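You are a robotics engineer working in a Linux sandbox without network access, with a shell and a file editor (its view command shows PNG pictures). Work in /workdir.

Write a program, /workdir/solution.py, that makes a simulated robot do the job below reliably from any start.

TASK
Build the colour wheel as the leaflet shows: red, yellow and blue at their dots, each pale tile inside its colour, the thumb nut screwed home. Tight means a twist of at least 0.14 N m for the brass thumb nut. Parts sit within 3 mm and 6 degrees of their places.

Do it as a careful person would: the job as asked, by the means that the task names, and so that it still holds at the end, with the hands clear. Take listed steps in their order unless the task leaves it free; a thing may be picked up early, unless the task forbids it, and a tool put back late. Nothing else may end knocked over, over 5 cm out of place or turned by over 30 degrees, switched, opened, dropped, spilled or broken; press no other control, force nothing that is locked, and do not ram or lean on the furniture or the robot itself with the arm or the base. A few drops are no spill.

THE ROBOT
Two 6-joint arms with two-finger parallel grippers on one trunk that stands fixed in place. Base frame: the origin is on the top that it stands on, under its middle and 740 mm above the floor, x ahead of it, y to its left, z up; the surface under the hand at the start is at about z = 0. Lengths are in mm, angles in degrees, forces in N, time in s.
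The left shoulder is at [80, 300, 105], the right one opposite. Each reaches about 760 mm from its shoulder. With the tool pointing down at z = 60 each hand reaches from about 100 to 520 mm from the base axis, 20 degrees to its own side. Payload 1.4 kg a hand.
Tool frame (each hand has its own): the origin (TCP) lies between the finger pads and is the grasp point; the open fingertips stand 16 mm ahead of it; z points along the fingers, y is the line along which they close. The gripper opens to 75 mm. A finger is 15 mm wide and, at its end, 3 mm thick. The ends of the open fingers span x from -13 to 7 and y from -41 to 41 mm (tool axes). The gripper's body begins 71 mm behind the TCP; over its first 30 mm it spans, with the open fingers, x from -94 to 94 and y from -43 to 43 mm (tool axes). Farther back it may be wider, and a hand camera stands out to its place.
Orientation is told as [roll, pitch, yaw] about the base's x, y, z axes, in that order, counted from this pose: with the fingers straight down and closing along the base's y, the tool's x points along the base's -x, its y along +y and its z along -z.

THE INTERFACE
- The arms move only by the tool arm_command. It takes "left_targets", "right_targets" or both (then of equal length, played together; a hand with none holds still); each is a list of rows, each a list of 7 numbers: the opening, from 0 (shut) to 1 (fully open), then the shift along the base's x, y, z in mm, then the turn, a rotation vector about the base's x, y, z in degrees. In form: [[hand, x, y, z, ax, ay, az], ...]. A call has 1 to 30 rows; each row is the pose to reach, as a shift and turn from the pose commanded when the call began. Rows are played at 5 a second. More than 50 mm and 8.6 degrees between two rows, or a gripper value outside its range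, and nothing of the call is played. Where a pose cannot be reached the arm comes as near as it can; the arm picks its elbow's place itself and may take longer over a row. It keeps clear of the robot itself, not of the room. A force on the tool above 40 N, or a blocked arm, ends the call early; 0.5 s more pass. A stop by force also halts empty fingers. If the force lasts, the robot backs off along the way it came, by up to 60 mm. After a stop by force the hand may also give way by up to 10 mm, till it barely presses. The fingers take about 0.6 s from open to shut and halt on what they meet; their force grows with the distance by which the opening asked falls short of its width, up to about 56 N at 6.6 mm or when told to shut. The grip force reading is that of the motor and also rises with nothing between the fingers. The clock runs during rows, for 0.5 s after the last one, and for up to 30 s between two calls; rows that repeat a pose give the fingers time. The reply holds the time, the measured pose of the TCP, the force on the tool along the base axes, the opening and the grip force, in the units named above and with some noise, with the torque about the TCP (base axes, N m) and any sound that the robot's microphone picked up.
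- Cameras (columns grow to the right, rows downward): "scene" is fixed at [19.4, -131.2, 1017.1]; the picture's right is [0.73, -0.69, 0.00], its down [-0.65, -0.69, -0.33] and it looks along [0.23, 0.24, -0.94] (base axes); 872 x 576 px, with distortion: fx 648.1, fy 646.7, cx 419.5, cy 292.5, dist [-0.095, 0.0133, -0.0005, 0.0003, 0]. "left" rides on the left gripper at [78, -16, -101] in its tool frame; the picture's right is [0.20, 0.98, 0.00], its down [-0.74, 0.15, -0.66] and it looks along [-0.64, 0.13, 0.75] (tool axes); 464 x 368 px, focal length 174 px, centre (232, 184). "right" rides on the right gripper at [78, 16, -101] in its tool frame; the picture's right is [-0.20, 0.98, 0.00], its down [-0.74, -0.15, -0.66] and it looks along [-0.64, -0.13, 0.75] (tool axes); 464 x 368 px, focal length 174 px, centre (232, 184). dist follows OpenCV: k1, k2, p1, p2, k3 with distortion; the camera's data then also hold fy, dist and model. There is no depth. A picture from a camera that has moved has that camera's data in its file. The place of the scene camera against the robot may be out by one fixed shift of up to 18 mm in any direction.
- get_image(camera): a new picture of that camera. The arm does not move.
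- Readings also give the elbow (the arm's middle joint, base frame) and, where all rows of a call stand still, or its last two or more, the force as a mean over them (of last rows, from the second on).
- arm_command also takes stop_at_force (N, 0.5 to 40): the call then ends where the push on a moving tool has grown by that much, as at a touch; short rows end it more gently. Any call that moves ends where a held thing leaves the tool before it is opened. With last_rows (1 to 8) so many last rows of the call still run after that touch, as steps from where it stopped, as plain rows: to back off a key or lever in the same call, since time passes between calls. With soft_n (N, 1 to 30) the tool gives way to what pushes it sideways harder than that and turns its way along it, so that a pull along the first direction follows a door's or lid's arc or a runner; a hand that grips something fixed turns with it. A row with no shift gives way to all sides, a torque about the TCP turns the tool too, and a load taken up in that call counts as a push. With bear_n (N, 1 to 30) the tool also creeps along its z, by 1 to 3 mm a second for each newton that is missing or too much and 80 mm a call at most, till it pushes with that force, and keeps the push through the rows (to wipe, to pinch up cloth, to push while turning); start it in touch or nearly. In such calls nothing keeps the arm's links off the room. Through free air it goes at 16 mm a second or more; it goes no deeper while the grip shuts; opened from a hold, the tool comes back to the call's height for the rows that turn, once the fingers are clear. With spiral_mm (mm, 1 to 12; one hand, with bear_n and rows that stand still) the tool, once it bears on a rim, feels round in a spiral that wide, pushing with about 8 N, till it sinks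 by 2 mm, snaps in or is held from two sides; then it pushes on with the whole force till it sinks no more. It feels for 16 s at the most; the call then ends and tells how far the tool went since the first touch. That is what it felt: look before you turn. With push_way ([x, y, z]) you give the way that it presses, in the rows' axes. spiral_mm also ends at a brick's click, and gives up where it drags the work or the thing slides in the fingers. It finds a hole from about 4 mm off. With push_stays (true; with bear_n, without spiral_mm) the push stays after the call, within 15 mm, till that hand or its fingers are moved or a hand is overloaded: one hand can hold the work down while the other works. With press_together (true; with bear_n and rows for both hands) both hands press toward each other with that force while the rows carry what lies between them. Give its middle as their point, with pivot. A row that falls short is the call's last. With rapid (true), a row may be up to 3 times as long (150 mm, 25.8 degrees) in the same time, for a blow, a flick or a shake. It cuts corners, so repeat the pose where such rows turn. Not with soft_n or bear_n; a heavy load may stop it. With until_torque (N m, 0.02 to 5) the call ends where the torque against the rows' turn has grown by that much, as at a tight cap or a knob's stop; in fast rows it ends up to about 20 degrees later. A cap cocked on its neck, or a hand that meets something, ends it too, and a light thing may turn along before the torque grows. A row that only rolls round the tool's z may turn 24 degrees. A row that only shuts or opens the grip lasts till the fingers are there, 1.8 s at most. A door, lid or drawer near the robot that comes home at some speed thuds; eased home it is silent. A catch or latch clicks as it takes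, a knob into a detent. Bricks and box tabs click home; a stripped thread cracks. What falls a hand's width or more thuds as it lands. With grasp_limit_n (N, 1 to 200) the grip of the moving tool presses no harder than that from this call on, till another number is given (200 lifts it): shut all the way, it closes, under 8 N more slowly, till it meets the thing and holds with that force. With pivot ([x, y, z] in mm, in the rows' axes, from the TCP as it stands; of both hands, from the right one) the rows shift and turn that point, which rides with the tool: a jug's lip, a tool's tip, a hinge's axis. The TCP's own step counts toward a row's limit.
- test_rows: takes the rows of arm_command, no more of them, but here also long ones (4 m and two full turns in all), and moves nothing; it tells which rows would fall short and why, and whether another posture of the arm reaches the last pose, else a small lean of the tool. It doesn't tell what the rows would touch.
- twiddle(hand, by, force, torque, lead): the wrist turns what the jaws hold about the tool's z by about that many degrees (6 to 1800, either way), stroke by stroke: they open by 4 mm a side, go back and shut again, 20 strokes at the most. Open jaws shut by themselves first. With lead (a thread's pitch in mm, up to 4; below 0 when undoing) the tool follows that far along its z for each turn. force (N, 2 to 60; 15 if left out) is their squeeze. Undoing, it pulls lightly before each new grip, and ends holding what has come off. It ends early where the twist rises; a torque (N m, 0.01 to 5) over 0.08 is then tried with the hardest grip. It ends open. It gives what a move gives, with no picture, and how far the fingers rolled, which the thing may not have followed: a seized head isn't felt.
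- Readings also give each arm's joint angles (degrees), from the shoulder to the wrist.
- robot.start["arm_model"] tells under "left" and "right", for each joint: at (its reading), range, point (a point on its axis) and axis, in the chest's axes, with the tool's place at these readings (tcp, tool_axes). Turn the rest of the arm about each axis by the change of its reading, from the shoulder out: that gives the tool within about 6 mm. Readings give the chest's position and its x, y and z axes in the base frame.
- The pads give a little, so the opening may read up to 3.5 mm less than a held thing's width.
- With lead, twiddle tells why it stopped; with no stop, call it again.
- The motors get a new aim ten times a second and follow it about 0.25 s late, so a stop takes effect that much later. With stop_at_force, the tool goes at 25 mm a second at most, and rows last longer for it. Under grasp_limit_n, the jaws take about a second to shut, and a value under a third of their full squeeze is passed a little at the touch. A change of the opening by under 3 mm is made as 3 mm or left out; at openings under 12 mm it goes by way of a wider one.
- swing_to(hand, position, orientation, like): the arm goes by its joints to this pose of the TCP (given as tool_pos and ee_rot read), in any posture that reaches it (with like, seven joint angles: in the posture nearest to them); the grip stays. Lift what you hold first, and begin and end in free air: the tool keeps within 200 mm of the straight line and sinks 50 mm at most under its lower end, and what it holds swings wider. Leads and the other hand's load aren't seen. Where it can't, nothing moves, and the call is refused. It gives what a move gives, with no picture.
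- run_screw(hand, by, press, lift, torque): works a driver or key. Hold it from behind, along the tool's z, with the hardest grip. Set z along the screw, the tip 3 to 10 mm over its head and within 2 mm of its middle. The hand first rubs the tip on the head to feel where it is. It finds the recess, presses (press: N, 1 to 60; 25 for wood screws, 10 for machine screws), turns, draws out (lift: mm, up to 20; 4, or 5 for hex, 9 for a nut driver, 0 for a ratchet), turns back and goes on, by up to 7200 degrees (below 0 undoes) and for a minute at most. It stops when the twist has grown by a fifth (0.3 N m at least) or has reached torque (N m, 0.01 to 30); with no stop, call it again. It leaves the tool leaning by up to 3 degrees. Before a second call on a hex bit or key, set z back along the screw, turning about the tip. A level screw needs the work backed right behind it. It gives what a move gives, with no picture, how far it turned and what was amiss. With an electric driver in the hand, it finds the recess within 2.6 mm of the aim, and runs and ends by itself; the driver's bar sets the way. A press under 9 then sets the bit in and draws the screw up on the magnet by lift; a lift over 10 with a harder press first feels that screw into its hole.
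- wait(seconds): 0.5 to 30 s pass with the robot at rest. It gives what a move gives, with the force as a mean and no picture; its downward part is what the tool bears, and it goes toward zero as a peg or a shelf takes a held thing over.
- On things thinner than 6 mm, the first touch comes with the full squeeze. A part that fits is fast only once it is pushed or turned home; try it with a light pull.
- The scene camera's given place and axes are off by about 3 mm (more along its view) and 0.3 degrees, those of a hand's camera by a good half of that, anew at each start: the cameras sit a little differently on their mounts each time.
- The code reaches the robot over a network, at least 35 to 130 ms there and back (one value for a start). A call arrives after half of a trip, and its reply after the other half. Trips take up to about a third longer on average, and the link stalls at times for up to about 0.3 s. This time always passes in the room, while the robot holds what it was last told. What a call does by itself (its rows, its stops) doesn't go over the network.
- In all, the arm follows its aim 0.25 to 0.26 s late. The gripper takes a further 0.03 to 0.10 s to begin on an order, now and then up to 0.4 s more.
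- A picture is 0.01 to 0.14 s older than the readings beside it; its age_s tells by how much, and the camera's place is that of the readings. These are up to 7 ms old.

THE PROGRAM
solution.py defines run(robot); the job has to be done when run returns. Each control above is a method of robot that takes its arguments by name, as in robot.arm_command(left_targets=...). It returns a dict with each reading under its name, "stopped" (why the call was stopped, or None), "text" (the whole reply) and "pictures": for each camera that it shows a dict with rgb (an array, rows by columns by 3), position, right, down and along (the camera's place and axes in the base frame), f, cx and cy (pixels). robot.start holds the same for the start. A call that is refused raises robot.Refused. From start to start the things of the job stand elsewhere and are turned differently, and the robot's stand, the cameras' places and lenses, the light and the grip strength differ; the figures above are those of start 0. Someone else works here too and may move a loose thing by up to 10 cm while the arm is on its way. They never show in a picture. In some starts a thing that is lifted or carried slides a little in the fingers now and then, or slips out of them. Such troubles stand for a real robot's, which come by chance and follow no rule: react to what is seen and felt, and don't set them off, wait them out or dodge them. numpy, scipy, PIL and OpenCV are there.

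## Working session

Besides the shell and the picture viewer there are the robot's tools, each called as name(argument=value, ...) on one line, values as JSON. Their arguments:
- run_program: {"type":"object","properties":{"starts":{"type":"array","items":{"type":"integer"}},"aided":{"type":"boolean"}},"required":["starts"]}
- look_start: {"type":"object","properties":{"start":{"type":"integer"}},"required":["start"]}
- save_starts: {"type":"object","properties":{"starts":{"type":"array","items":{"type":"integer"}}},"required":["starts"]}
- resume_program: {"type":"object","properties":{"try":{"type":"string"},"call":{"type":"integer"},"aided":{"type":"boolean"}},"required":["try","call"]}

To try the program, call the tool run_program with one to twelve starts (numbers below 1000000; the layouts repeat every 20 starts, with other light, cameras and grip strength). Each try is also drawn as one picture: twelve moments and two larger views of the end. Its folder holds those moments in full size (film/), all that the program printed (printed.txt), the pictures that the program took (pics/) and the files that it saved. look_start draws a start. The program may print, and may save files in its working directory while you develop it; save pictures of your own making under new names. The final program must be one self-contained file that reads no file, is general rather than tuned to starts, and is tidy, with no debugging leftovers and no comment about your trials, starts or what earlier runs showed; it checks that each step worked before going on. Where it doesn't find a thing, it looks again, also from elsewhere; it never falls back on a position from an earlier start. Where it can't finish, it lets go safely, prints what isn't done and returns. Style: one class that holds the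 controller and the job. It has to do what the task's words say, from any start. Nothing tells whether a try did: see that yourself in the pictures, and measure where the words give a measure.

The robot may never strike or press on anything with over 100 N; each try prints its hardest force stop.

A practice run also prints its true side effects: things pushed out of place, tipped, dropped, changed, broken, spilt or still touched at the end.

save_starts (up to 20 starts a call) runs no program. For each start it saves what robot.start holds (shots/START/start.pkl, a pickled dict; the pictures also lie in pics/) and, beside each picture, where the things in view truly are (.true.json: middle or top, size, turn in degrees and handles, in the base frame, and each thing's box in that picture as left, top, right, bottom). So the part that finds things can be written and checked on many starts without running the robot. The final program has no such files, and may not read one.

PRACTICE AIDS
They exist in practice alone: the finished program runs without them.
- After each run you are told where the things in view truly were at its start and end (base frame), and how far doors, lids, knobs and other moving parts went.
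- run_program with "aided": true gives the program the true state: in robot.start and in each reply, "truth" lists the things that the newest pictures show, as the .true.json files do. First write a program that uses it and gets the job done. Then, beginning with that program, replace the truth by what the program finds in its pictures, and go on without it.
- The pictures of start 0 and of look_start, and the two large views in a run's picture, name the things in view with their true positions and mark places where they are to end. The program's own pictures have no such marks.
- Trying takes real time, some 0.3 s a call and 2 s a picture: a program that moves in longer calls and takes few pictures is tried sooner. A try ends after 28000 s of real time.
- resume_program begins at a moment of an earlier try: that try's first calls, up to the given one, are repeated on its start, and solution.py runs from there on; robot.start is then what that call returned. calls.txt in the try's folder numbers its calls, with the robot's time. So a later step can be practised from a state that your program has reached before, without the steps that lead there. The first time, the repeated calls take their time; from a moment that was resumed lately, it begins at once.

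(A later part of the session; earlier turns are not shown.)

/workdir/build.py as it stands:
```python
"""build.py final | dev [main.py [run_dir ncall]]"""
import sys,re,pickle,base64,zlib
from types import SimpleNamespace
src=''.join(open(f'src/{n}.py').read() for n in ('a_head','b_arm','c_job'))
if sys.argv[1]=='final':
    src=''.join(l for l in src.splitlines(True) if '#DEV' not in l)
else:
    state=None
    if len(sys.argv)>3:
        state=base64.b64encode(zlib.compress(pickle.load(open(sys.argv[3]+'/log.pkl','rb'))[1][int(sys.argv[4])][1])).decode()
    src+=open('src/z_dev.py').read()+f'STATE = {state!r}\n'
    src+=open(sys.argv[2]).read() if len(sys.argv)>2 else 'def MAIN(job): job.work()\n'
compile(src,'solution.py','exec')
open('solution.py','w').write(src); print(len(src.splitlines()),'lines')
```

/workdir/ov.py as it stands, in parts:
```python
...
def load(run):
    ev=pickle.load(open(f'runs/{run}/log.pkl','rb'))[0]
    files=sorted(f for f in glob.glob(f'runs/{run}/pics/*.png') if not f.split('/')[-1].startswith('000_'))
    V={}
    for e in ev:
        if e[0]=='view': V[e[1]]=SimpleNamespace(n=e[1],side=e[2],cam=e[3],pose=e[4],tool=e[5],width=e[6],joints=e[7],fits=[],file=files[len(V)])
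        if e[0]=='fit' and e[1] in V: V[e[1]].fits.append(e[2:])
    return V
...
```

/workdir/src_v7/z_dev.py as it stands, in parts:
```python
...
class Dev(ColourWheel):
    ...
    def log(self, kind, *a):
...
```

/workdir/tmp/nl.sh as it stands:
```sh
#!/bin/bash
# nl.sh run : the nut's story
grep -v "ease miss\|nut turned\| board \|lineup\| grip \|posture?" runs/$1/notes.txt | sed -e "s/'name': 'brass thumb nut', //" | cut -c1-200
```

```bash
cd /workdir; for s in 510 514; do echo == $s; tmp/nl.sh 037_start$s | awk '/PLAN thumb/{f=1} f' | grep -v "fallen?\|SEEK\|CHECKPOINT" | cut -c1-165 | head -120; done; grep -n -i "stop" runs/037_start510/calls.txt | head
```

```text
== 510
 843.7 c355 p122 PLAN thumb nut right cost 0.19 yaw -90.00 lean 0.00 relay False [316.42 4.98]
 855.4 c358 p123 refit 0.76 75 [0.90 -0.42 1.70] z 5.71 tilt 0.67 [42.74 0.73 0.62 0.00] 0.32
 859.0 c360 p124 refit 0.79 75 [0.53 2.84 1.04] z 6.75 tilt 0.35 [40.97 0.74 0.54 0.00] 0.18
 862.0 c362 p125 refit 0.80 75 [-0.16 -0.97 -0.02] z 6.73 tilt 0.27 [41.55 0.76 0.53 0.00] 0.07
 869.0 c365 p125 shut 26.80 touched True z 4.77 seen 6.73 off [0.18 -0.55 -0.34]
 870.6 c367 p126 SIDES [0.77 0.39] NUT
 870.6 c367 p126 ARRIVED {'centre': [441.0, -381.0, 30.0], 'size': [28.0, 28.0, 14.0], 'yaw': 85.0, 'tilt': 1, 'foot_top_z': [23.0, 37.0]}
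 873.2 c368 p126 DROP 1 [440.06 -380.17 80.43] 13.98
 875.6 c370 p126 LOST thumb nut 0.00 [443.09 -387.00 59.00]
 878.5 c372 p126 SEARCH thumb nut
 882.1 c374 p127   saw thumb nut 0.75 [462.15 -411.10 2.86] -0.00 [39.76 0.79 0.44 0.00] 0.09 
 894.7 c380 p130 EXAMINED OVERTURNED [462.19 -412.96 6.77] true dz 1.1 tilt 180 at [464.0, -412.0, 11.0] yaw -117.0
 894.7 c380 p130 PLAN to turn right OVERTURNED 0.10 [312.00 -312.81] 0.00
 902.3 c382 p131 refit 0.76 113 [0.84 -1.12 -0.47] z 6.33 tilt 7.25 [39.70 0.83 0.39 0.00] 0.38
 905.9 c384 p132 refit 0.66 112 [-0.04 0.16 -0.38] z 5.94 tilt 3.61 [39.70 0.83 0.39 0.00] 0.38
 912.9 c387 p132 shut 16.80 touched True z 12.95 seen 5.94 off [-0.81 -0.16 -1.22]
 912.9 c387 p132 LOST thumb nut 16.80 [463.72 -414.16 12.95]
 915.8 c389 p132 SEARCH thumb nut
 933.8 c397 p136 EXAMINED OVERTURNED [463.06 -413.24 6.56] true dz 3.6 tilt 180 at [465.0, -412.0, 11.0] yaw -118.0
 933.8 c397 p136 PLAN to turn right OVERTURNED 0.17 [312.00 -312.81] 30.00
 942.3 c399 p137 refit 0.75 112 [1.00 -2.05 -0.02] z 6.60 tilt 4.20 [39.17 0.83 0.41 0.00] 0.43
 946.1 c401 p138 refit 0.74 113 [0.84 2.97 1.38] z 7.75 tilt 3.20 [39.17 0.83 0.41 0.00] 0.43
 949.1 c403 p139 refit 0.70 103 [-0.93 -2.14 -1.41] z 6.47 tilt 3.00 [39.17 0.83 0.41 0.00] 0.43
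 952.1 c405 p140 refit 0.73 112 [0.82 1.51 1.50] z 7.88 tilt 2.60 [39.17 0.83 0.41 0.00] 0.43
 959.0 c408 p140 shut 17.20 touched True z 13.09 seen 7.88 off [1.11 0.05 -0.63]
 959.0 c408 p140 LOST thumb nut 17.20 [464.03 -412.41 13.09]
 961.9 c410 p140 SEARCH thumb nut
 980.9 c418 p144 EXAMINED OVERTURNED [462.24 -412.65 6.38] true dz -1.5 tilt 180 at [464.0, -412.0, 11.0] yaw -117.0
 980.9 c418 p144 PLAN to turn right OVERTURNED 0.26 [312.00 -312.81] -30.00
 986.7 c420 p145 refit 0.81 113 [1.27 -2.83 -2.27] z 4.18 tilt 0.60 [39.69 0.81 0.40 0.00] 0.20
 990.6 c422 p146 refit 0.67 113 [-0.19 1.65 -0.55] z 3.63 tilt 1.86 [39.69 0.81 0.40 0.00] 0.20
 997.6 c425 p146 shut 16.00 touched True z 13.19 seen 3.63 off [-0.81 0.26 -0.77]
 997.6 c425 p146 LOST thumb nut 16.00 [463.81 -413.60 13.19]
1000.4 c427 p146 SEARCH thumb nut
1020.8 c437 p151 EXAMINED OVERTURNED [460.50 -413.34 9.32] true dz -20.6 tilt 180 at [464.0, -413.0, 11.0] yaw -126.0
1020.8 c437 p151 PLAN to turn right OVERTURNED 1.55 [312.00 -312.81] 80.00
1027.4 c439 p152 refit 0.77 112 [3.24 0.41 -5.90] z 3.35 tilt 1.25 [40.59 0.79 0.36 0.00] 0.05
1031.6 c441 p153 refit 0.77 113 [-0.19 -1.46 0.08] z 3.41 tilt 2.00 [40.59 0.79 0.36 0.00] 0.05
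1038.6 c444 p153 shut 26.00 touched True z 12.98 seen 3.41 off [0.82 -0.34 0.14]
1040.2 c446 p154 SIDES [0.36 0.35] OVERTURNED
1047.3 c448 p154 LOST thumb nut 17.20 [314.20 -313.66 12.14]
1050.2 c450 p154 SEARCH thumb nut
1054.2 c452 p155   saw thumb nut 0.64 [312.74 -305.30 3.61] -0.00 [39.72 0.78 0.47 0.00] 0.08 
1065.3 c458 p158 EXAMINED OVERTURNED [313.46 -305.88 7.20] true dz 0.4 tilt 180 at [316.0, -306.0, 11.0] yaw -56.0
1065.3 c458 p158 PLAN turn right OVERTURNED 0.15 60.00
1071.0 c460 p159 refit 0.85 107 [0.12 0.21 -0.14] z 7.06 tilt 0.75 [39.87 0.81 0.43 0.00] 0.15
1074.8 c462 p160 refit 0.96 105 [-0.89 -0.28 1.86] z 8.91 tilt 0.49 [39.87 0.81 0.43 0.00] 0.15
1084.7 c466 p160 shut 26.80 touched True z 6.14 seen 8.91 off [1.32 0.88 -0.06]
1099.6 c473 p161 PLAN turn right ON_EDGE 0.15 59.99
1103.9 c475 p162 refit 0.82 105 [1.40 -5.91 -0.69] z 8.22 tilt 0.62 [39.87 0.81 0.43 0.00] 0.15
1107.5 c477 p163 refit 0.77 104 [-0.38 -0.15 -0.26] z 7.95 tilt 0.34 [39.87 0.81 0.43 0.00] 0.15
1114.8 c480 p163 shut 26.20 touched True z 6.51 seen 7.95 off [0.09 -0.94 2.37]
1138.3 c490 p165 POINTER 0.72 103 [-0.51 -0.73 -0.13] -0.06
1138.3 c490 p165 PLAN thumb nut right cost 0.17 yaw -150.00 lean 0.00 relay False [316.42 4.98]
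1148.3 c493 p166 refit 0.82 74 [-1.59 3.73 -0.45] z 7.50 tilt 0.28 [42.69 0.70 0.80 0.00] 0.84
1152.1 c495 p167 refit 0.72 76 [-1.23 0.10 -1.05] z 6.46 tilt 0.45 [42.37 0.71 0.70 0.00] 0.59
1159.0 c498 p167 shut 26.20 touched True z 4.68 seen 6.46 off [0.53 -0.79 1.58]
1160.7 c500 p168 SIDES [0.89 0.42] NUT
1160.7 c500 p168 ARRIVED {'centre': [313.0, -311.0, 37.0], 'size': [28.0, 28.0, 14.0], 'yaw': 17.0, 'tilt': 0, 'foot_top_z': [30.0, 44.0]}
1167.3 c501 p168 DROP 2 [314.13 -176.76 81.72] 1.55
1169.7 c503 p168 LOST thumb nut 0.00 [315.83 -178.12 62.86]
1172.6 c505 p168 SEARCH thumb nut
1174.8 c507 p169   saw thumb nut 0.51 [305.89 -186.11 3.65] -0.00 [40.82 0.70 0.65 0.00] 0.82 
1189.6 c513 p172 EXAMINED ON_EDGE [312.60 -184.38 4.97] true dz 3.3 tilt 44 at [314.0, -186.0, 16.0] yaw 132.0
1189.6 c513 p172 PLAN to turn right ON_EDGE 0.11 [312.00 -312.81] 80.00
1196.6 c515 p173 refit 0.54 101 [9.39 5.54 -5.50] z -1.81 tilt 21.29 [41.34 0.72 0.65 0.00] 0.39
1203.4 c518 p174 refit 0.38 102 [-2.21 -1.28 -3.67] z -4.45 tilt 17.62 [41.34 0.72 0.65 0.00] 0.39
1210.6 c521 p174 shut 13.50 touched True z 11.70 seen -1.81 off [-1.07 2.23 1.07]
1210.6 c521 p174 LOST thumb nut 13.50 [320.29 -189.62 11.72]
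1213.5 c523 p174 SEARCH thumb nut
1237.2 c531 p178 EXAMINED ON_EDGE [311.00 -186.40 4.81] true dz -0.2 tilt 90 at [313.0, -186.0, 18.0] yaw 135.0
1237.2 c531 p178 PLAN to turn right ON_EDGE 3.09 [312.00 -312.81] 80.00
1241.1 c533 p179 refit 0.81 96 [-1.40 0.58 -0.13] z 4.62 tilt 2.24 [37.49 0.76 0.51 0.00] 0.38
1244.8 c535 p180 refit 0.81 93 [0.32 0.48 -1.01] z 3.62 tilt 2.56 [37.49 0.76 0.51 0.00] 0.38
1252.0 c538 p180 shut 26.00 touched True z 12.21 seen 3.62 off [-1.33 0.04 0.07]
1268.3 c545 p181 PLAN turn right ON_EDGE 0.52 79.95
1277.8 c548 p182 refit 0.82 92 [-5.36 1.55 -0.34] z 3.66 tilt 0.34 [37.49 0.76 0.51 0.00] 0.38
1284.3 c551 p183 refit 0.79 104 [0.15 -0.03 -0.48] z 3.18 tilt 0.42 [37.49 0.76 0.51 0.00] 0.38
1291.5 c554 p183 shut 26.00 touched True z 5.96 seen 3.18 off [0.31 -1.15 1.48]
1313.0 c563 p185 POINTER 0.78 116 [-0.55 -0.57 -0.17] 0.17
1313.0 c563 p185 PLAN thumb nut right cost 0.17 yaw -30.00 lean 0.00 relay False [316.42 4.98]
1322.8 c566 p186 refit 0.77 75 [1.51 -5.43 0.05] z 3.23 tilt 0.24 [39.54 0.81 0.47 0.00] 0.23
1326.6 c568 p187 refit 0.76 74 [-0.87 0.58 0.92] z 4.15 tilt 0.07 [40.92 0.84 0.31 0.00] 0.48
1333.5 c571 p187 shut 26.20 touched True z 4.66 seen 4.15 off [0.35 0.07 0.14]
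1335.2 c573 p188 SIDES [0.85 0.42] NUT
1335.2 c573 p188 ARRIVED {'centre': [314.0, -319.0, 35.0], 'size': [28.0, 28.0, 14.0], 'yaw': -54.0, 'tilt': 0, 'foot_top_z': [28.0, 42.0]}
1357.5 c581 p191 SLIPPED thumb nut 12.00 [-1.56 0.23 6.36 -0.45 0.75 0.16]
1360.3 c583 p191 NUT stroke right 29
1368.6 c588 p193 NUT seen 0.82 72 [-0.00 0.33 8.16]
1389.1 c596 p194 NUT seen 0.84 76 [0.03 0.25 7.43]
1409.7 c604 p195 NUT seen 0.88 76 [0.10 0.24 6.90]
1430.2 c612 p196 NUT seen 0.83 75 [0.06 0.22 6.27]
1450.6 c620 p197 NUT seen 0.85 73 [0.09 0.15 5.55]
1471.0 c628 p198 NUT seen 0.81 72 [-0.04 0.19 4.79]
1491.8 c636 p199 NUT seen 0.82 73 [-0.02 0.28 4.24]
1512.2 c644 p200 NUT seen 0.85 74 [0.08 0.19 3.73]
1532.8 c652 p201 NUT seen 0.86 72 [0.03 0.27 3.10]
1553.1 c660 p202 NUT seen 0.83 75 [0.07 0.22 2.52]
1573.7 c668 p203 NUT seen 0.75 76 [0.03 0.17 1.61]
1594.0 c676 p204 NUT seen 0.78 73 [0.02 0.14 1.07]
1615.8 c693 p204 NUT tight True [0.13 0.18 0.18 0.22 0.35] 0.07
1618.4 c696 p205 NUT seen 0.71 75 [0.07 0.13 1.43]
1623.4 c697 p205 END real 1708.13
== 514
 712.4 c309 p105 PLAN thumb nut right cost 0.19 yaw -90.00 lean 0.00 relay False [294.29 -1.79]
 717.7 c311 p106 refit 0.80 75 [1.76 1.12 0.76] z 3.75 tilt 0.61 [44.28 0.66 0.84 0.00] 1.85
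 721.4 c313 p107 refit 0.84 75 [0.03 1.77 0.63] z 4.37 tilt 0.22 [43.68 0.70 0.66 0.00] 0.88
 731.4 c317 p107 shut 26.70 touched True z 1.85 seen 4.37 off [0.50 -0.38 -0.33]
 733.0 c319 p108 SIDES [0.91 0.47] NUT
 733.0 c319 p108 ARRIVED {'centre': [395.0, -357.0, 33.0], 'size': [28.0, 28.0, 14.0], 'yaw': 89.0, 'tilt': 1, 'foot_top_z': [26.0, 40.0]}
 737.4 c320 p108 DROP 1 [384.75 -322.41 73.90] 14.76
 739.8 c322 p108 LOST thumb nut 0.00 [391.60 -324.56 53.66]
 742.7 c324 p108 SEARCH thumb nut
 745.5 c326 p109   saw thumb nut 0.80 [423.29 -335.40 3.30] -0.00 [40.48 0.80 0.47 0.00] 0.06 
 757.8 c332 p112 EXAMINED OVERTURNED [426.56 -336.66 2.87] true dz 0.7 tilt 180 at [427.0, -336.0, 11.0] yaw -18.0
 757.8 c332 p112 PLAN to turn right OVERTURNED 0.09 [261.74 -297.21] -70.00
 765.0 c334 p113 refit 0.75 113 [0.27 0.47 1.13] z 4.01 tilt 1.70 [41.74 0.81 0.43 0.00] 0.09
 768.8 c336 p114 refit 0.72 113 [1.39 1.70 -3.07] z 0.97 tilt 2.40 [41.74 0.81 0.43 0.00] 0.09
 780.5 c339 p114 shut 31.40 touched True z 2.52 seen 0.97 off [-1.15 0.67 0.04]
 780.5 c339 p114 LOST thumb nut 31.40 [429.39 -334.74 2.51]
 783.3 c341 p114 SEARCH thumb nut
 800.9 c349 p118 EXAMINED OVERTURNED [423.38 -339.32 4.46] true dz -6.7 tilt 180 at [426.0, -337.0, 11.0] yaw -23.0
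 800.9 c349 p118 PLAN to turn right OVERTURNED 0.36 [261.74 -297.21] 70.00
 808.7 c351 p119 refit 0.82 113 [0.94 -0.93 -2.95] z 1.51 tilt 3.02 [41.40 0.77 0.53 0.00] 0.02
 812.7 c353 p120 refit 0.81 112 [0.26 1.88 1.07] z 2.54 tilt 3.04 [41.40 0.77 0.53 0.00] 0.02
 815.6 c355 p121 refit 0.79 112 [-0.08 0.74 0.26] z 2.79 tilt 4.21 [41.40 0.77 0.53 0.00] 0.02
 822.7 c358 p121 shut 17.20 touched True z 9.44 seen 2.79 off [1.17 -0.03 -0.88]
 822.7 c358 p121 LOST thumb nut 17.20 [423.63 -337.14 9.44]
 825.5 c360 p121 SEARCH thumb nut
 843.5 c368 p125 EXAMINED OVERTURNED [422.94 -338.01 4.59] true dz -2.2 tilt 180 at [424.0, -337.0, 11.0] yaw -23.0
 843.5 c368 p125 PLAN to turn right OVERTURNED 0.36 [261.74 -297.21] -70.00
 851.2 c370 p126 refit 0.73 112 [1.87 3.65 -5.03] z -0.49 tilt 2.62 [40.56 0.80 0.42 0.00] 0.10
 855.4 c372 p127 refit 0.62 112 [-0.68 -0.45 1.02] z 0.50 tilt 1.74 [40.56 0.80 0.42 0.00] 0.10
 862.4 c375 p127 shut 17.20 touched True z 10.06 seen 0.50 off [0.38 -0.08 -1.67]
 862.4 c375 p127 LOST thumb nut 17.20 [423.76 -334.98 10.06]
 865.2 c377 p127 SEARCH thumb nut
 897.2 c391 p134 EXAMINED NUT [419.53 -340.86 11.11] true dz -14.1 tilt 180 at [425.0, -337.0, 11.0] yaw -31.0
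 897.2 c391 p134 PLAN thumb nut right cost 4.87 yaw -60.00 lean 0.00 relay True [130.00 0.00]
 902.4 c393 p135 refit 0.78 78 [3.74 5.00 -7.38] z 3.75 tilt 13.96 [41.53 0.76 0.45 0.00] 0.08
 906.4 c395 p136 refit 0.64 78 [0.78 0.32 -2.36] z 1.49 tilt 13.26 [42.55 0.82 0.29 0.00] 0.25
 913.4 c398 p136 shut 16.20 touched True z 9.06 seen 1.49 off [1.31 -0.72 -1.01]
 913.4 c398 p136 LOST thumb nut 16.20 [423.32 -335.42 9.07]
 916.3 c400 p136 SEARCH thumb nut
 919.7 c402 p137   saw thumb nut 0.68 [424.29 -340.96 4.78] -0.00 [40.95 0.77 0.44 0.00] 0.02 
 932.4 c408 p140 EXAMINED OVERTURNED [426.04 -342.35 4.89] true dz -0.8 tilt 180 at [427.0, -341.0, 11.0] yaw -87.0
 932.4 c408 p140 PLAN to turn right OVERTURNED 2.14 [261.74 -297.21] -40.00
 939.0 c410 p141 refit 0.87 113 [1.62 1.36 -2.62] z 2.24 tilt 1.56 [40.46 0.81 0.43 0.00] 0.14
 942.9 c412 p142 refit 0.83 113 [-0.10 -0.04 0.34] z 2.59 tilt 0.96 [40.46 0.81 0.43 0.00] 0.14
 949.9 c415 p142 shut 26.70 touched True z 8.31 seen 2.59 off [1.23 -0.08 0.33]
 951.6 c417 p143 SIDES [0.56 0.68] OVERTURNED
 961.7 c421 p143 PLAN turn right OVERTURNED 0.23 50.23
 968.6 c423 p144 refit 0.88 107 [-1.78 -2.10 4.07] z 8.07 tilt 0.70 [40.46 0.81 0.43 0.00] 0.14
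 972.2 c425 p145 refit 0.92 106 [-0.26 -0.08 0.82] z 8.89 tilt 0.41 [40.46 0.81 0.43 0.00] 0.14
 982.1 c429 p145 shut 26.70 touched True z 5.58 seen 8.89 off [1.37 0.09 0.29]
 994.2 c435 p146 PLAN turn right ON_EDGE 0.23 50.23
 998.4 c437 p147 refit 0.66 104 [4.37 -3.66 -1.10] z 7.79 tilt 0.37 [40.46 0.81 0.43 0.00] 0.14
1002.0 c439 p148 refit 0.81 104 [0.31 -0.38 -0.42] z 7.38 tilt 0.36 [40.46 0.81 0.43 0.00] 0.14
1009.2 c442 p148 shut 26.40 touched True z 5.66 seen 7.38 off [0.01 -0.07 1.15]
1029.4 c451 p150 POINTER 0.75 142 [-0.17 -0.36 -0.05] 0.10
1029.4 c451 p150 PLAN thumb nut right cost 0.18 yaw -30.00 lean 0.00 relay False [294.78 -2.35]
1034.4 c453 p151 refit 0.86 74 [-6.20 1.33 -1.78] z 5.59 tilt 0.19 [41.30 0.78 0.55 0.00] 0.01
1040.8 c456 p152 refit 0.88 76 [0.40 0.24 -0.87] z 4.72 tilt 0.21 [41.11 0.80 0.45 0.00] 0.04
1047.9 c459 p152 shut 26.40 touched True z 3.11 seen 4.72 off [0.78 -1.47 0.42]
1049.5 c461 p153 SIDES [0.74 0.48] NUT
1049.5 c461 p153 ARRIVED {'centre': [263.0, -301.0, 37.0], 'size': [28.0, 28.0, 14.0], 'yaw': 63.0, 'tilt': 1, 'foot_top_z': [29.0, 44.0]}
1053.2 c462 p153 DROP 2 [282.92 -97.57 106.68] 19.32
1055.6 c464 p153 LOST thumb nut 0.00 [286.29 -94.86 88.76]
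1058.5 c466 p153 SEARCH thumb nut
1061.1 c468 p154   saw thumb nut 0.70 [344.69 -132.04 5.01] -0.00 [40.64 0.77 0.64 0.00] 0.04 
1076.3 c474 p157 EXAMINED NUT [345.99 -130.62 1.26] true dz -5.0 tilt 0 at [347.0, -129.0, 7.0] yaw 17.0
1076.3 c474 p157 PLAN thumb nut right cost 3.84 yaw 0.00 lean 0.00 relay True [130.00 0.00]
1081.1 c476 p158 refit 0.78 72 [4.58 -0.36 -5.22] z -3.69 tilt 6.14 [40.55 0.77 0.58 0.00] 0.05
1085.1 c478 p159 refit 0.86 73 [0.45 -0.04 -1.25] z -4.88 tilt 7.53 [40.34 0.78 0.51 0.00] 0.04
1092.1 c481 p159 shut 26.10 touched True z 10.54 seen -4.88 off [1.20 0.28 1.88]
1093.1 c482 p159 STOPPED stopped in row 3 (right hand): the held thing left the tool; the commanded pose is now the measured one
1093.1 c483 p160 SIDES [0.28 0.29] NUT
1093.1 c483 p160 LOST thumb nut 0.00 [349.27 -130.45 21.63]
1096.2 c485 p160 SEARCH thumb nut
1119.8 c493 p164 EXAMINED NUT [347.20 -140.09 1.80] true dz -3.3 tilt 0 at [349.0, -138.0, 7.0] yaw 13.0
1119.8 c493 p164 PLAN thumb nut right cost 3.84 yaw 30.00 lean 0.00 relay True [130.00 0.00]
1125.0 c495 p165 refit 0.84 74 [3.26 0.74 -4.08] z -2.36 tilt 8.59 [40.40 0.78 0.54 0.00] 0.04
1129.0 c497 p166 refit 0.80 75 [-0.82 -0.07 2.24] z -0.18 tilt 4.46 [40.72 0.81 0.45 0.00] 0.11
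1136.1 c500 p166 shut 0.00 touched True z 11.01 seen -0.18 off [0.50 -0.03 0.88]
1136.1 c500 p166 LOST thumb nut 0.00 [349.35 -139.23 11.01]
1138.9 c502 p166 SEARCH thumb nut
1141.4 c504 p167   saw thumb nut 0.91 [346.34 -139.86 3.36] -0.00 [42.14 0.77 0.61 0.00] 0.02 
1156.6 c510 p170 EXAMINED NUT [346.95 -139.24 0.74] true dz -3.4 tilt 0 at [348.0, -137.0, 7.0] yaw 13.0
1156.6 c510 p170 PLAN thumb nut right cost 3.93 yaw 135.00 lean 0.00 relay True [130.00 0.00]
1163.9 c512 p171 refit 0.76 74 [2.62 1.30 2.74] z 3.38 tilt 2.41 [41.06 0.78 0.43 0.00] 0.02
1167.6 c514 p172 refit 0.76 74 [-0.07 1.01 -1.26] z 2.15 tilt 5.31 [42.03 0.84 0.34 0.00] 0.38
1177.8 c518 p172 shut 26.70 touched True z -0.80 seen 2.15 off [0.92 -0.03 1.83]
1179.5 c520 p173 SIDES [0.94 0.41] NUT
1194.3 c526 p174 POINTER 0.76 138 [-0.30 -0.38 -0.03] 0.07
1194.3 c526 p174 PLAN thumb nut right cost 0.18 yaw 150.00 lean 0.00 relay False [296.10 -3.43]
1199.4 c528 p175 refit 0.71 75 [-0.02 -0.87 1.25] z 3.38 tilt 0.36 [42.12 0.82 0.38 0.00] 0.17
1203.0 c530 p176 refit 0.81 75 [0.78 -0.43 0.18] z 3.56 tilt 0.23 [42.00 0.87 0.23 0.00] 0.99
1210.1 c533 p176 shut 26.40 touched True z 2.87 seen 3.56 off [-0.36 0.32 0.83]
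1211.7 c535 p177 SIDES [0.98 0.42] NUT
1211.7 c535 p177 ARRIVED {'centre': [130.0, -5.0, 30.0], 'size': [28.0, 28.0, 14.0], 'yaw': -17.0, 'tilt': 1, 'foot_top_z': [23.0, 38.0]}
1231.4 c542 p179 SLIPPED thumb nut 12.00 [0.44 -1.06 13.99 -1.15 0.05 0.09]
1244.6 c547 p180 SLIPPED thumb nut 12.00 [0.38 -2.43 14.20 -1.43 0.07 -0.00]
1245.6 c548 p180 PUT BACK thumb nut
1263.0 c555 p181 POINTER 0.78 140 [-0.16 -0.46 -0.08] 0.11
1263.0 c555 p181 PLAN thumb nut left cost 0.25 yaw -75.00 lean 0.00 relay False [294.50 -2.81]
1273.2 c558 p182 refit 0.69 75 [-0.26 -1.65 1.12] z 5.12 tilt 0.39 [43.09 0.72 0.66 0.00] 0.48
1276.8 c560 p183 refit 0.72 75 [0.28 0.48 -0.00] z 5.11 tilt 0.45 [43.36 0.73 0.70 0.00] 0.38
1283.8 c563 p183 shut 26.70 touched True z 3.16 seen 5.11 off [1.33 -0.59 0.63]
1285.4 c565 p184 SIDES [0.85 0.29] NUT
1285.4 c565 p184 ARRIVED {'centre': [131.0, 1.0, 29.0], 'size': [28.0, 28.0, 14.0], 'yaw': -16.0, 'tilt': 1, 'foot_top_z': [22.0, 37.0]}
1308.6 c575 p188 SLIPPED thumb nut 12.00 [1.01 -0.66 6.76 0.05 -0.52 -0.37]
1311.4 c577 p188 NUT stroke left 29
1324.7 c583 p190 NUT seen 0.75 75 [0.03 -0.05 7.92]
1345.6 c591 p191 NUT seen 0.79 73 [-0.05 -0.04 7.40]
1366.1 c599 p192 NUT seen 0.72 76 [0.13 -0.06 6.61]
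1386.5 c607 p193 NUT seen 0.79 76 [-0.08 -0.01 5.80]
1407.0 c615 p194 NUT seen 0.72 76 [-0.15 -0.09 5.37]
1427.7 c623 p195 NUT seen 0.79 76 [0.06 -0.15 4.82]
1448.3 c631 p196 NUT seen 0.84 76 [-0.01 -0.02 3.87]
1468.7 c639 p197 NUT seen 0.82 72 [-0.14 0.00 3.20]
1489.1 c647 p198 NUT seen 0.87 76 [-0.15 -0.01 2.81]
1509.7 c655 p199 NUT seen 0.76 76 [-0.05 -0.06 2.17]
1529.9 c663 p200 NUT seen 0.84 73 [-0.22 0.15 1.01]
1604.5 c723 p200 NUT tight False [0.01 0.01 -0.01 -0.05 -0.04] 0.06
1615.2 c728 p201 NUT seen 0.77 75 [-0.22 0.13 0.51]
```

View /workdir/runs/037_start501/film.png

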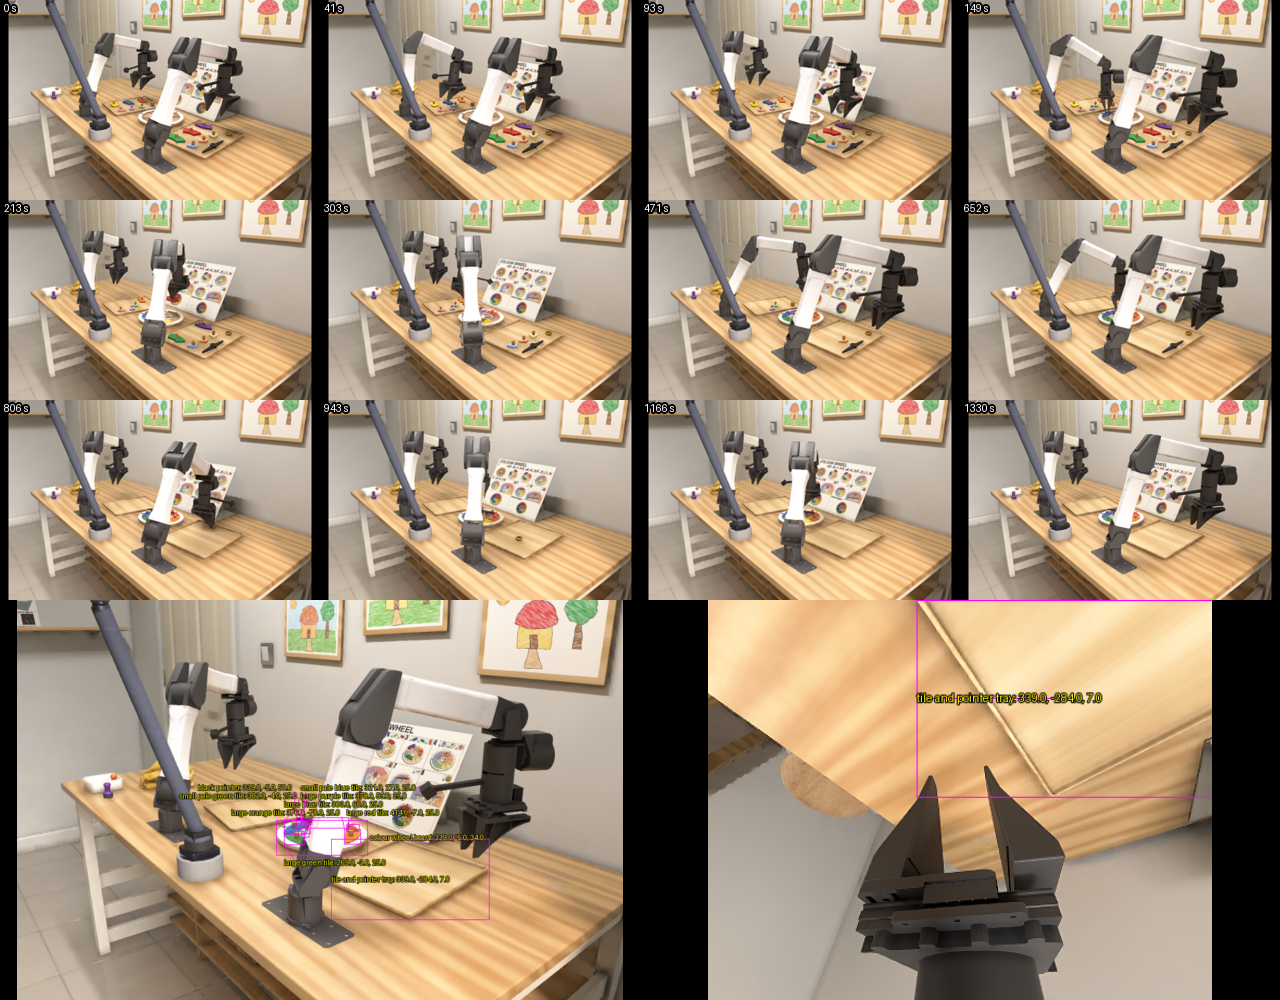

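```bash
cd /workdir && tail -4 runs/037_start501/notes.txt | cut -c1-150; grep -n "STOPPED" runs/037_*/notes.txt | cut -c1-260; python3 - <<'EOF'
import glob,cv2
f=sorted(glob.glob('runs/037_start501/pics/*_[lr]*.png'),key=lambda f:int(f.split('/')[-1].split('_')[0]))[-1]
print(f); cv2.imwrite('tmp/a.png',cv2.resize(cv2.imread(f),None,fx=2,fy=2,interpolation=cv2.INTER_CUBIC))
EOF
```

```text
1322.2 c587 p167 NUT tight True [0.01 0.19 0.13 0.16 0.37] 0.09
1324.8 c590 p168 board 1.00 145 [339.76 -2.75 20.94] [0.12 -0.08 -0.94]
1324.8 c590 p168 NUT seen 0.89 76 [0.00 0.04 0.34]
1329.7 c591 p168 END real 1543.50
runs/037_start510/notes.txt:191: 509.9 c203 p73 STOPPED stopped in row 1 (right hand): the force on the tool passed its limit at 40 N (the readings are from after the stop); the commanded pose is now the measured one
runs/037_start513/notes.txt:424: 907.3 c404 p133 STOPPED stopped in row 6 (left hand): the held thing left the tool; the commanded pose is now the measured one
runs/037_start514/notes.txt:520:1093.1 c482 p159 STOPPED stopped in row 3 (right hand): the held thing left the tool; the commanded pose is now the measured one
runs/037_start501/pics/649_right.png
```

View /workdir/tmp/a.png

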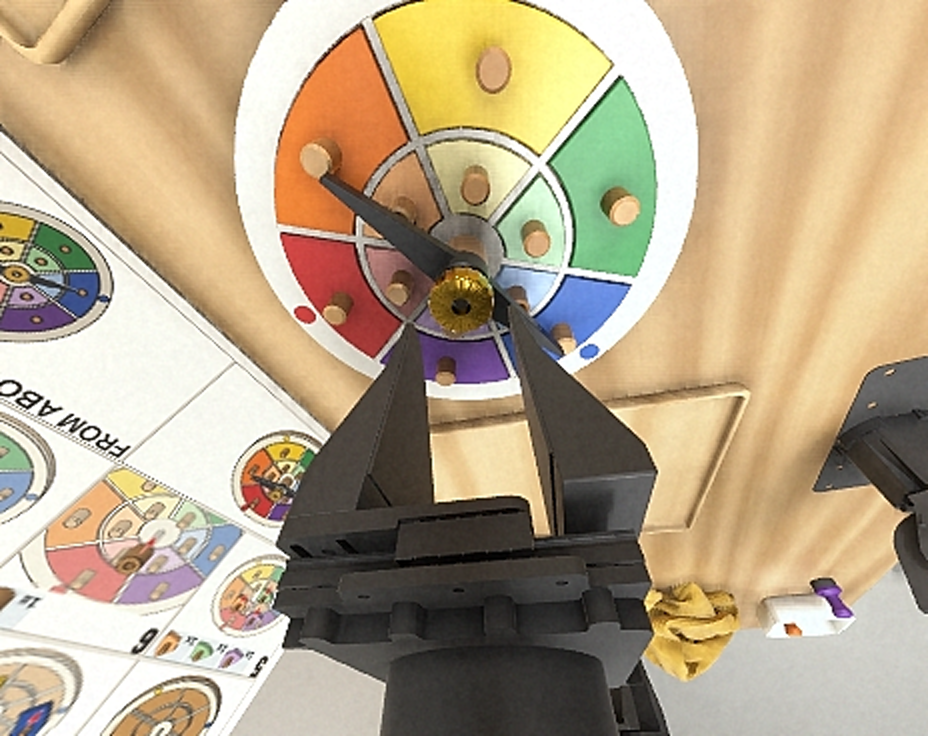

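```bash
cd /workdir && sed -n 172,206p runs/037_start510/notes.txt | cut -c1-230; sed -n 1,104p src/z_dev.py | grep -n "def log" -A22
```

```text
 463.6 c184 p67 shut 11.50 touched True z 3.84 seen 2.67 off [0.17 0.01 0.04]
 465.2 c186 p68 grip 0.96 78 change [-0.90 2.02 -0.19 0.15 0.12 -0.13] at [2.03 -0.90 26.17] loose 0.95 [2.13 -0.80 26.93] [0.21 1.32 -0.11] true dz 0.8 tilt 1 at [451.0, 331.0, 38.0] yaw -102.0
 470.0 c188 p69 grip 0.91 78 change [-0.88 2.09 0.04 0.32 0.11 -0.36] at [2.09 -0.88 25.94] loose 0.89 [2.52 -0.77 26.28] [0.19 2.13 -0.09] true dz 1.8 tilt 10 at [355.0, -58.0, 102.0] yaw -147.0
 470.0 c188 p69 board 0.98 294 [313.58 0.65 20.24] [-0.18 -0.07 3.50]
 470.0 c188 p69 lineup [10.79 0.60 60.74 -0.24 -0.05 -0.62]
 475.6 c190 p69 ease miss [-0.30 1.97 -2.17 0.30 0.32 0.20] F [-0.70 0.80 -1.70]
 475.6 c191 p70 grip 0.95 77 change [-1.09 2.18 -0.07 0.24 0.09 -0.58] at [2.19 -1.09 26.04] loose 0.92 [2.45 -0.98 26.62] [-0.04 1.81 0.27] true dz 1.4 tilt 10 at [354.0, -59.0, 39.0] yaw -146.0
 475.6 c191 p70 board 0.97 224 [314.11 1.56 20.64] [-0.28 0.01 3.71]
 475.6 c191 p70 lineup [-1.27 -0.95 -2.19 -0.17 0.38 -0.20]
 482.4 c192 p70 ease miss [-0.69 0.53 -0.52 0.37 0.29 -0.05] F [0.10 -0.70 2.20]
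 482.4 c192 p70 TIPPED large orange tile [-1.04 -0.30 -0.51 -0.04 0.47 -0.05]
 485.0 c195 p71 board 0.97 290 [313.75 1.56 21.13] [-0.30 0.10 3.51]
 485.0 c195 p71 seated large orange tile 0.59 115 [0.15 -0.44 -0.29 0.11 -0.04 0.62] 0.45 
 485.0 c195 p71 CHECKPOINT before pale blue tile
 485.0 c195 p71 PLAN pale blue tile right cost 0.11 yaw 15.00 lean 0.00 relay False [295.11 37.46]
 502.1 c199 p72 refit 0.83 101 [4.66 0.05 -2.43] z 0.50 tilt 0.53 [221.14 0.28 0.75 0.00] 0.07
 505.9 c200 p72 ease miss [-0.97 0.05 0.90 0.04 0.21 -0.06] F [0.00 0.50 -0.10]
 505.9 c201 p73 refit 0.81 84 [-1.19 0.10 0.24] z 0.74 tilt 0.28 [218.91 0.29 0.79 0.00] 0.03
 508.9 c202 p73 ease miss [0.31 0.74 10.82 -0.32 -0.37 -0.18] F [-0.40 2.10 10.80]
 509.9 c203 p73 STOPPED stopped in row 1 (right hand): the force on the tool passed its limit at 40 N (the readings are from after the stop); the commanded pose is now the measured one
 509.9 c203 p73 shut 11.20 touched True z 4.57 seen 0.74 off [0.89 -1.56 -1.44]
 511.5 c205 p74 grip 0.81 81 change [-2.43 -0.82 0.01 -0.28 0.28 -3.03] at [2.10 -0.18 27.46] loose 0.84 [0.32 -1.08 31.51] [1.39 1.91 3.15] true dz -0.7 tilt 0 at [241.0, -329.0, 44.0] yaw -26.0
 516.1 c207 p75 grip 0.86 65 change [-2.80 -0.75 0.10 0.01 0.11 -1.69] at [2.44 -0.01 27.39] loose 0.78 [3.33 0.17 26.21] [-0.78 2.24 1.64] true dz 3.4 tilt 10 at [294.0, 30.0, 104.0] yaw 34.0
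 516.1 c207 p75 board 0.92 268 [315.69 7.09 19.32] [0.17 0.17 2.96]
 516.1 c207 p75 lineup [5.86 0.70 62.07 -0.55 0.04 0.78]
 521.9 c209 p75 ease miss [0.73 -1.26 -3.58 0.03 0.03 -0.15] F [-0.50 0.10 -0.10]
 521.9 c210 p76 grip 0.79 80 change [-3.03 -0.55 0.11 -0.31 0.13 -2.04] at [2.62 0.24 27.38] loose 0.81 [3.51 0.15 26.67] [-0.36 5.45 1.57] true dz 2.2 tilt 10 at [291.0, 35.0, 38.0] yaw 33.0
 521.9 c210 p76 board 0.90 251 [316.49 5.76 19.69] [0.25 0.16 2.77]
 521.9 c210 p76 lineup [-0.22 1.05 -4.18 -0.15 0.13 -0.40]
 528.7 c211 p76 ease miss [-0.81 0.04 -1.13 0.48 0.22 -0.09] F [0.90 -0.30 1.40]
 528.7 c211 p76 TIPPED pale blue tile [0.72 0.62 -1.16 -0.07 -0.53 -0.08]
 531.6 c214 p77 board 0.93 268 [316.20 5.31 20.57] [0.01 0.04 2.83]
 531.6 c214 p77 seated pale blue tile 0.72 95 [0.42 0.51 -0.10 0.21 -0.08 -0.05] 0.03 
 531.6 c214 p77 CHECKPOINT before pale yellow tile
 531.6 c214 p77 PLAN pale yellow tile right cost 0.18 yaw 75.00 lean 0.00 relay False [298.84 -28.49]
70:    def log(self, kind, *a):
71-        if kind == 'call':
72-            self.ncall += 1
73-            control, arm, args = a
74-            r = {k: v for k, v in self.reply.items() if k not in ('pictures', 'truth')}
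75-            self.events.append(('call', self.ncall, control, arm.side, args, r, arm.joints))
76-            if self.reply['stopped']: self.note('STOPPED', self.reply['stopped'])
77-            elif 'short' in self.reply['text'] or 'reach' in self.reply['text']: self.note('TEXT', self.reply['text'][:300].replace('\n', ' | '))
78-        elif kind == 'view':
79-            self.ncall += 1; self.npic += 1
80-            arm, picture, view = a
81-            self.events.append(('view', self.npic, arm.side, dict(f=picture['f'], cx=picture['cx'], cy=picture['cy'], white=arm.white), view.pose, self.tool(arm), self.width(arm), arm.joints, self.ncall))
82-        elif kind == 'fit':
83-            self.events.append(('fit', self.npic, _shape_name(a[0]), a[1].pose, a[1].share, a[1].count))
84-    def checkpoint(self, name):
85-        d = {k: v for k, v in vars(self).items() if k not in ('robot', 'reply', 'events', 'out', 'states', 't0', 'rng', 'insert')}
86-        d['last_reply'] = {k: v for k, v in self.reply.items() if k not in ('pictures', 'truth')}
87-        shapes = [p.shape for p in self.parts]
88-        for p in self.parts:
89-            p.shape = _shape_name(p.shape)
90-            if p.seen is not None: p.seen.shape = None
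91-        self.states[self.ncall] = (name, pickle.dumps(d))
92-        for p, s in zip(self.parts, shapes):
```

```bash
cd /workdir && grep -l "passed its limit" runs/*/notes.txt runs/*/calls.txt 2>/dev/null | head -30; python3 - <<'EOF'
import pickle,numpy as np
ev,st,hist=pickle.load(open('runs/037_start510/log.pkl','rb'))
for e in ev:
    if e[0]=='call' and 200<=e[1]<=204:
        print(e[1],{k:(np.round(v,1).tolist() if k.endswith('targets') else v) for k,v in e[4].items()} if e[1]>202 else '')
        r=e[5]; print('   ',{k:v for k,v in r.items() if k.startswith('right') or k=='time_s'}); print(r['text'][:200].replace('\n',' | '))
EOF
```

```text
runs/037_start510/notes.txt
200 
    {'time_s': 505.9, 'right_tool_pos': [242.7, -323.4, 34.2], 'right_ee_rot': [-2.1, -2.6, 78.9], 'right_force': [0.0, 0.5, -0.1], 'right_ft_torque': [0.01, 0.0, -0.03], 'right_width': 23.5, 'right_gripper_force': 0.0, 'right_joint angles': [4.2, -17.2, 0.0, 139.7, 54.7, 88.1, -74.6], 'right_elbow': [2.1, -304.1, 357.2], "right joints allow a turn about the tool's z of": [210.0, -40.0]}
time_s: 505.9 | left_tool_pos: [339.9, 441.7, 119.6] | left_ee_rot: [-1.7, 4.6, 26.6] | left_force: [0.6, 0.6, -0.2] | left_ft_torque: [0.03, 0.01, -0.02] | left_width: 23.5 | left_gripper_force: 0.1 | left_joint a
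202 
    {'time_s': 508.9, 'right_tool_pos': [243.4, -323.7, 29.4], 'right_ee_rot': [-2.7, -2.4, 78.2], 'right_force': [-0.4, 2.1, 10.8], 'right_ft_torque': [0.05, 0.22, -0.07], 'right_width': 23.8, 'right_gripper_force': 0.5, 'right_joint angles': [4.4, -17.1, 0.0, 140.8, 52.9, 88.5, -73.7], 'right_elbow': [3.0, -303.8, 357.1], "right joints allow a turn about the tool's z of": [210.0, -40.0]}
time_s: 508.9 | left_tool_pos: [339.9, 441.7, 119.6] | left_ee_rot: [-1.7, 4.6, 26.6] | left_force: [0.9, 0.9, 0.3] | left_ft_torque: [0.04, -0.03, 0.01] | left_width: 23.5 | left_gripper_force: 0.1 | left_joint an
203 {'right_targets': [[0.0, 0.0, 0.0, 0.0, 0.0, 0.0, 0.0], [0.0, 0.0, 0.0, 0.0, 0.0, 0.0, 0.0]], 'grasp_limit_n': 200}
    {'time_s': 509.9, 'right_tool_pos': [241.3, -324.2, 30.7], 'right_ee_rot': [-2.3, -1.9, 78.1], 'right_force': [1.0, 0.5, 1.2], 'right_mean force': [-0.63, 2.64, 12.05], 'right_ft_torque': [-0.01, 0.04, -0.01], 'right_width': 11.2, 'right_gripper_force': 52.8, 'right_joint angles': [4.6, -17.2, 0.0, 140.6, 53.8, 88.8, -73.5], 'right_elbow': [2.1, -305.0, 357.1], "right joints allow a turn about the tool's z of": [210.0, -40.0]}
time_s: 509.9 | left_tool_pos: [340.3, 441.7, 119.5] | left_ee_rot: [-1.6, 4.5, 26.5] | left_force: [0.7, -0.6, -0.7] | left_mean force: [0.9, 0.76, 0.42] | left_ft_torque: [0.01, 0.0, -0.01] | left_width: 23.5 | l
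204 {'right_targets': [[0.0, -0.0, -0.0, 7.5, -0.0, -0.0, 0.0], [0.0, -0.0, -0.0, 15.0, -0.0, -0.0, 0.0], [0.0, -0.1, -0.0, 22.5, -0.0, -0.0, 0.0], [0.0, -0.1, -0.0, 30.0, -0.0, -0.0, 0.0], [0.0, -0.1, -0.0, 30.0, -0.0, -0.0, 0.0]]}
    {'time_s': 511.5, 'right_tool_pos': [240.1, -323.3, 57.1], 'right_ee_rot': [-1.8, -1.8, 78.2], 'right_force': [0.5, -1.1, -1.7], 'right_ft_torque': [0.01, -0.05, 0.04], 'right_width': 11.2, 'right_gripper_force': 53.1, 'right_joint angles': [4.9, -18.8, 0.0, 135.5, 61.0, 88.8, -73.2], 'right_elbow': [-5.0, -305.8, 355.1], "right joints allow a turn about the tool's z of": [210.0, -40.0]}
time_s: 511.5 | left_tool_pos: [340.2, 441.7, 119.6] | left_ee_rot: [-1.6, 4.5, 26.5] | left_force: [-0.2, 0.1, -0.3] | left_ft_torque: [0.01, -0.02, 0.01] | left_width: 23.5 | left_gripper_force: 0.1 | left_joint 
```

```bash
cd /workdir && python3 build.py final && awk 'length>120' solution.py; python3 tmp/unused.py | grep -v nodoc; grep -n "DEV\|self.note\|self.log\|truth\|open(\|pickle\|checkpoint" solution.py; python3 -m pyflakes solution.py 2>&1 | head; wc -l solution.py; cp solution.py tmp/final_038.py; rm -rf src_v8; cp -r src src_v8; sed -n '/def install/,$p' solution.py
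```

```text
1485 lines
unused def __init__
unused arg tool self
unused arg vertical self
unused arg viewpoint self
unused arg fit_errors self
unused arg refit self
python3.13: No module named pyflakes
1485 solution.py
    def install(self, part):
        """Get a part into its place, in as many moves and tries as that takes."""
        for _ in range(30):
            if part.shape is NUT and part.failures and not part.fallen:
                self.straighten_pointer()
            if not part.seen:
                self.search(part)
            if part.shape is NUT and min(gap(part.seen.pose, arm.board) for arm in self.arms) < 5:
                part.seen, part.placed = None, True     # it fell onto the post
                return
            arm, grasp, target, deliver = self.plan(part)
            lying = part.seen.pose
            if not (self.approach(arm, part, grasp) and self.pick(arm, part, grasp) and deliver(arm, target)):
                print(f"The {part.name} needs another try.")
                part.failures.append((arm.side, grasp))
                part.misses.append(lying)
            elif part.placed:
                return
        raise RuntimeError(f"the {part.name} doesn't go into its place")

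    def straighten_pointer(self):
        """Put the pointer on anew if a mishap with the nut has knocked it round."""
        arm = self.arms[int(self.arms[0].board[1, 3] < 0)]
        view = self.seek_board(arm)
        seat = arm.board @ self.pointer.seat
        fit = max((fit_edges(view, POINTER, seat @ level_pose(0, 0, 0, yaw), (1, 1, 0.3, 0.3, 0.3, 4), (3, 2, 1.5))
                   for yaw in np.arange(-90, 90, 4) * DEG), key=share_of)
        if fit.share > 0.5 and abs(yaw_of(inverse(seat) @ fit.pose)) > 4 * DEG:
            fit.shape, fit.worth, fit.colours = POINTER, fit.share, [colour_of(view, POINTER, fit.pose)]
            self.pointer.seen, self.pointer.placed = fit, False
            self.install(self.pointer)

    def prepare(self):
        """Calibrate the arms, and find the board and every part."""
        for arm in self.arms:
            self.calibrate(arm)
            self.survey(arm)
        for part in self.parts:
            if not part.seen:
                self.search(part)
        self.homes = [part.seen.pose[:2, 3] for part in self.parts if part.seen]
        self.far = sorted(x for x, _ in self.homes)[-2] + 45
        self.share_out()

    def assemble(self):
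        """Put the parts in place in the leaflet's order, and screw the nut home."""
        for part in self.parts:
            self.install(part)
        self.screw_home(self.nut)

    def finish(self):
        """Put down what is still in hand, clear the hands away and tell what is left undone."""
        for arm in self.arms:
            if not arm.parked:
                with suppress(self.robot.Refused):
                    if self.held:
                        self.set_down(arm, levelled(self.held.seen.pose))
                    self.park(arm)
        undone = [f"the {part.name} isn't in its place" for part in self.parts if not part.placed]
        undone += [] if self.tight else ["the thumb nut isn't tight"]
        print("Not done: " + "; ".join(undone) if undone else "The colour wheel is built and its nut is tight.")

    def work(self):
        """Do the whole job."""
        try:
            self.prepare()
            self.assemble()
        except (RuntimeError, self.robot.Refused) as trouble:
            print("Stopped:", trouble)
        finally:
            self.finish()


def run(robot):
    ColourWheel(robot).work()
```

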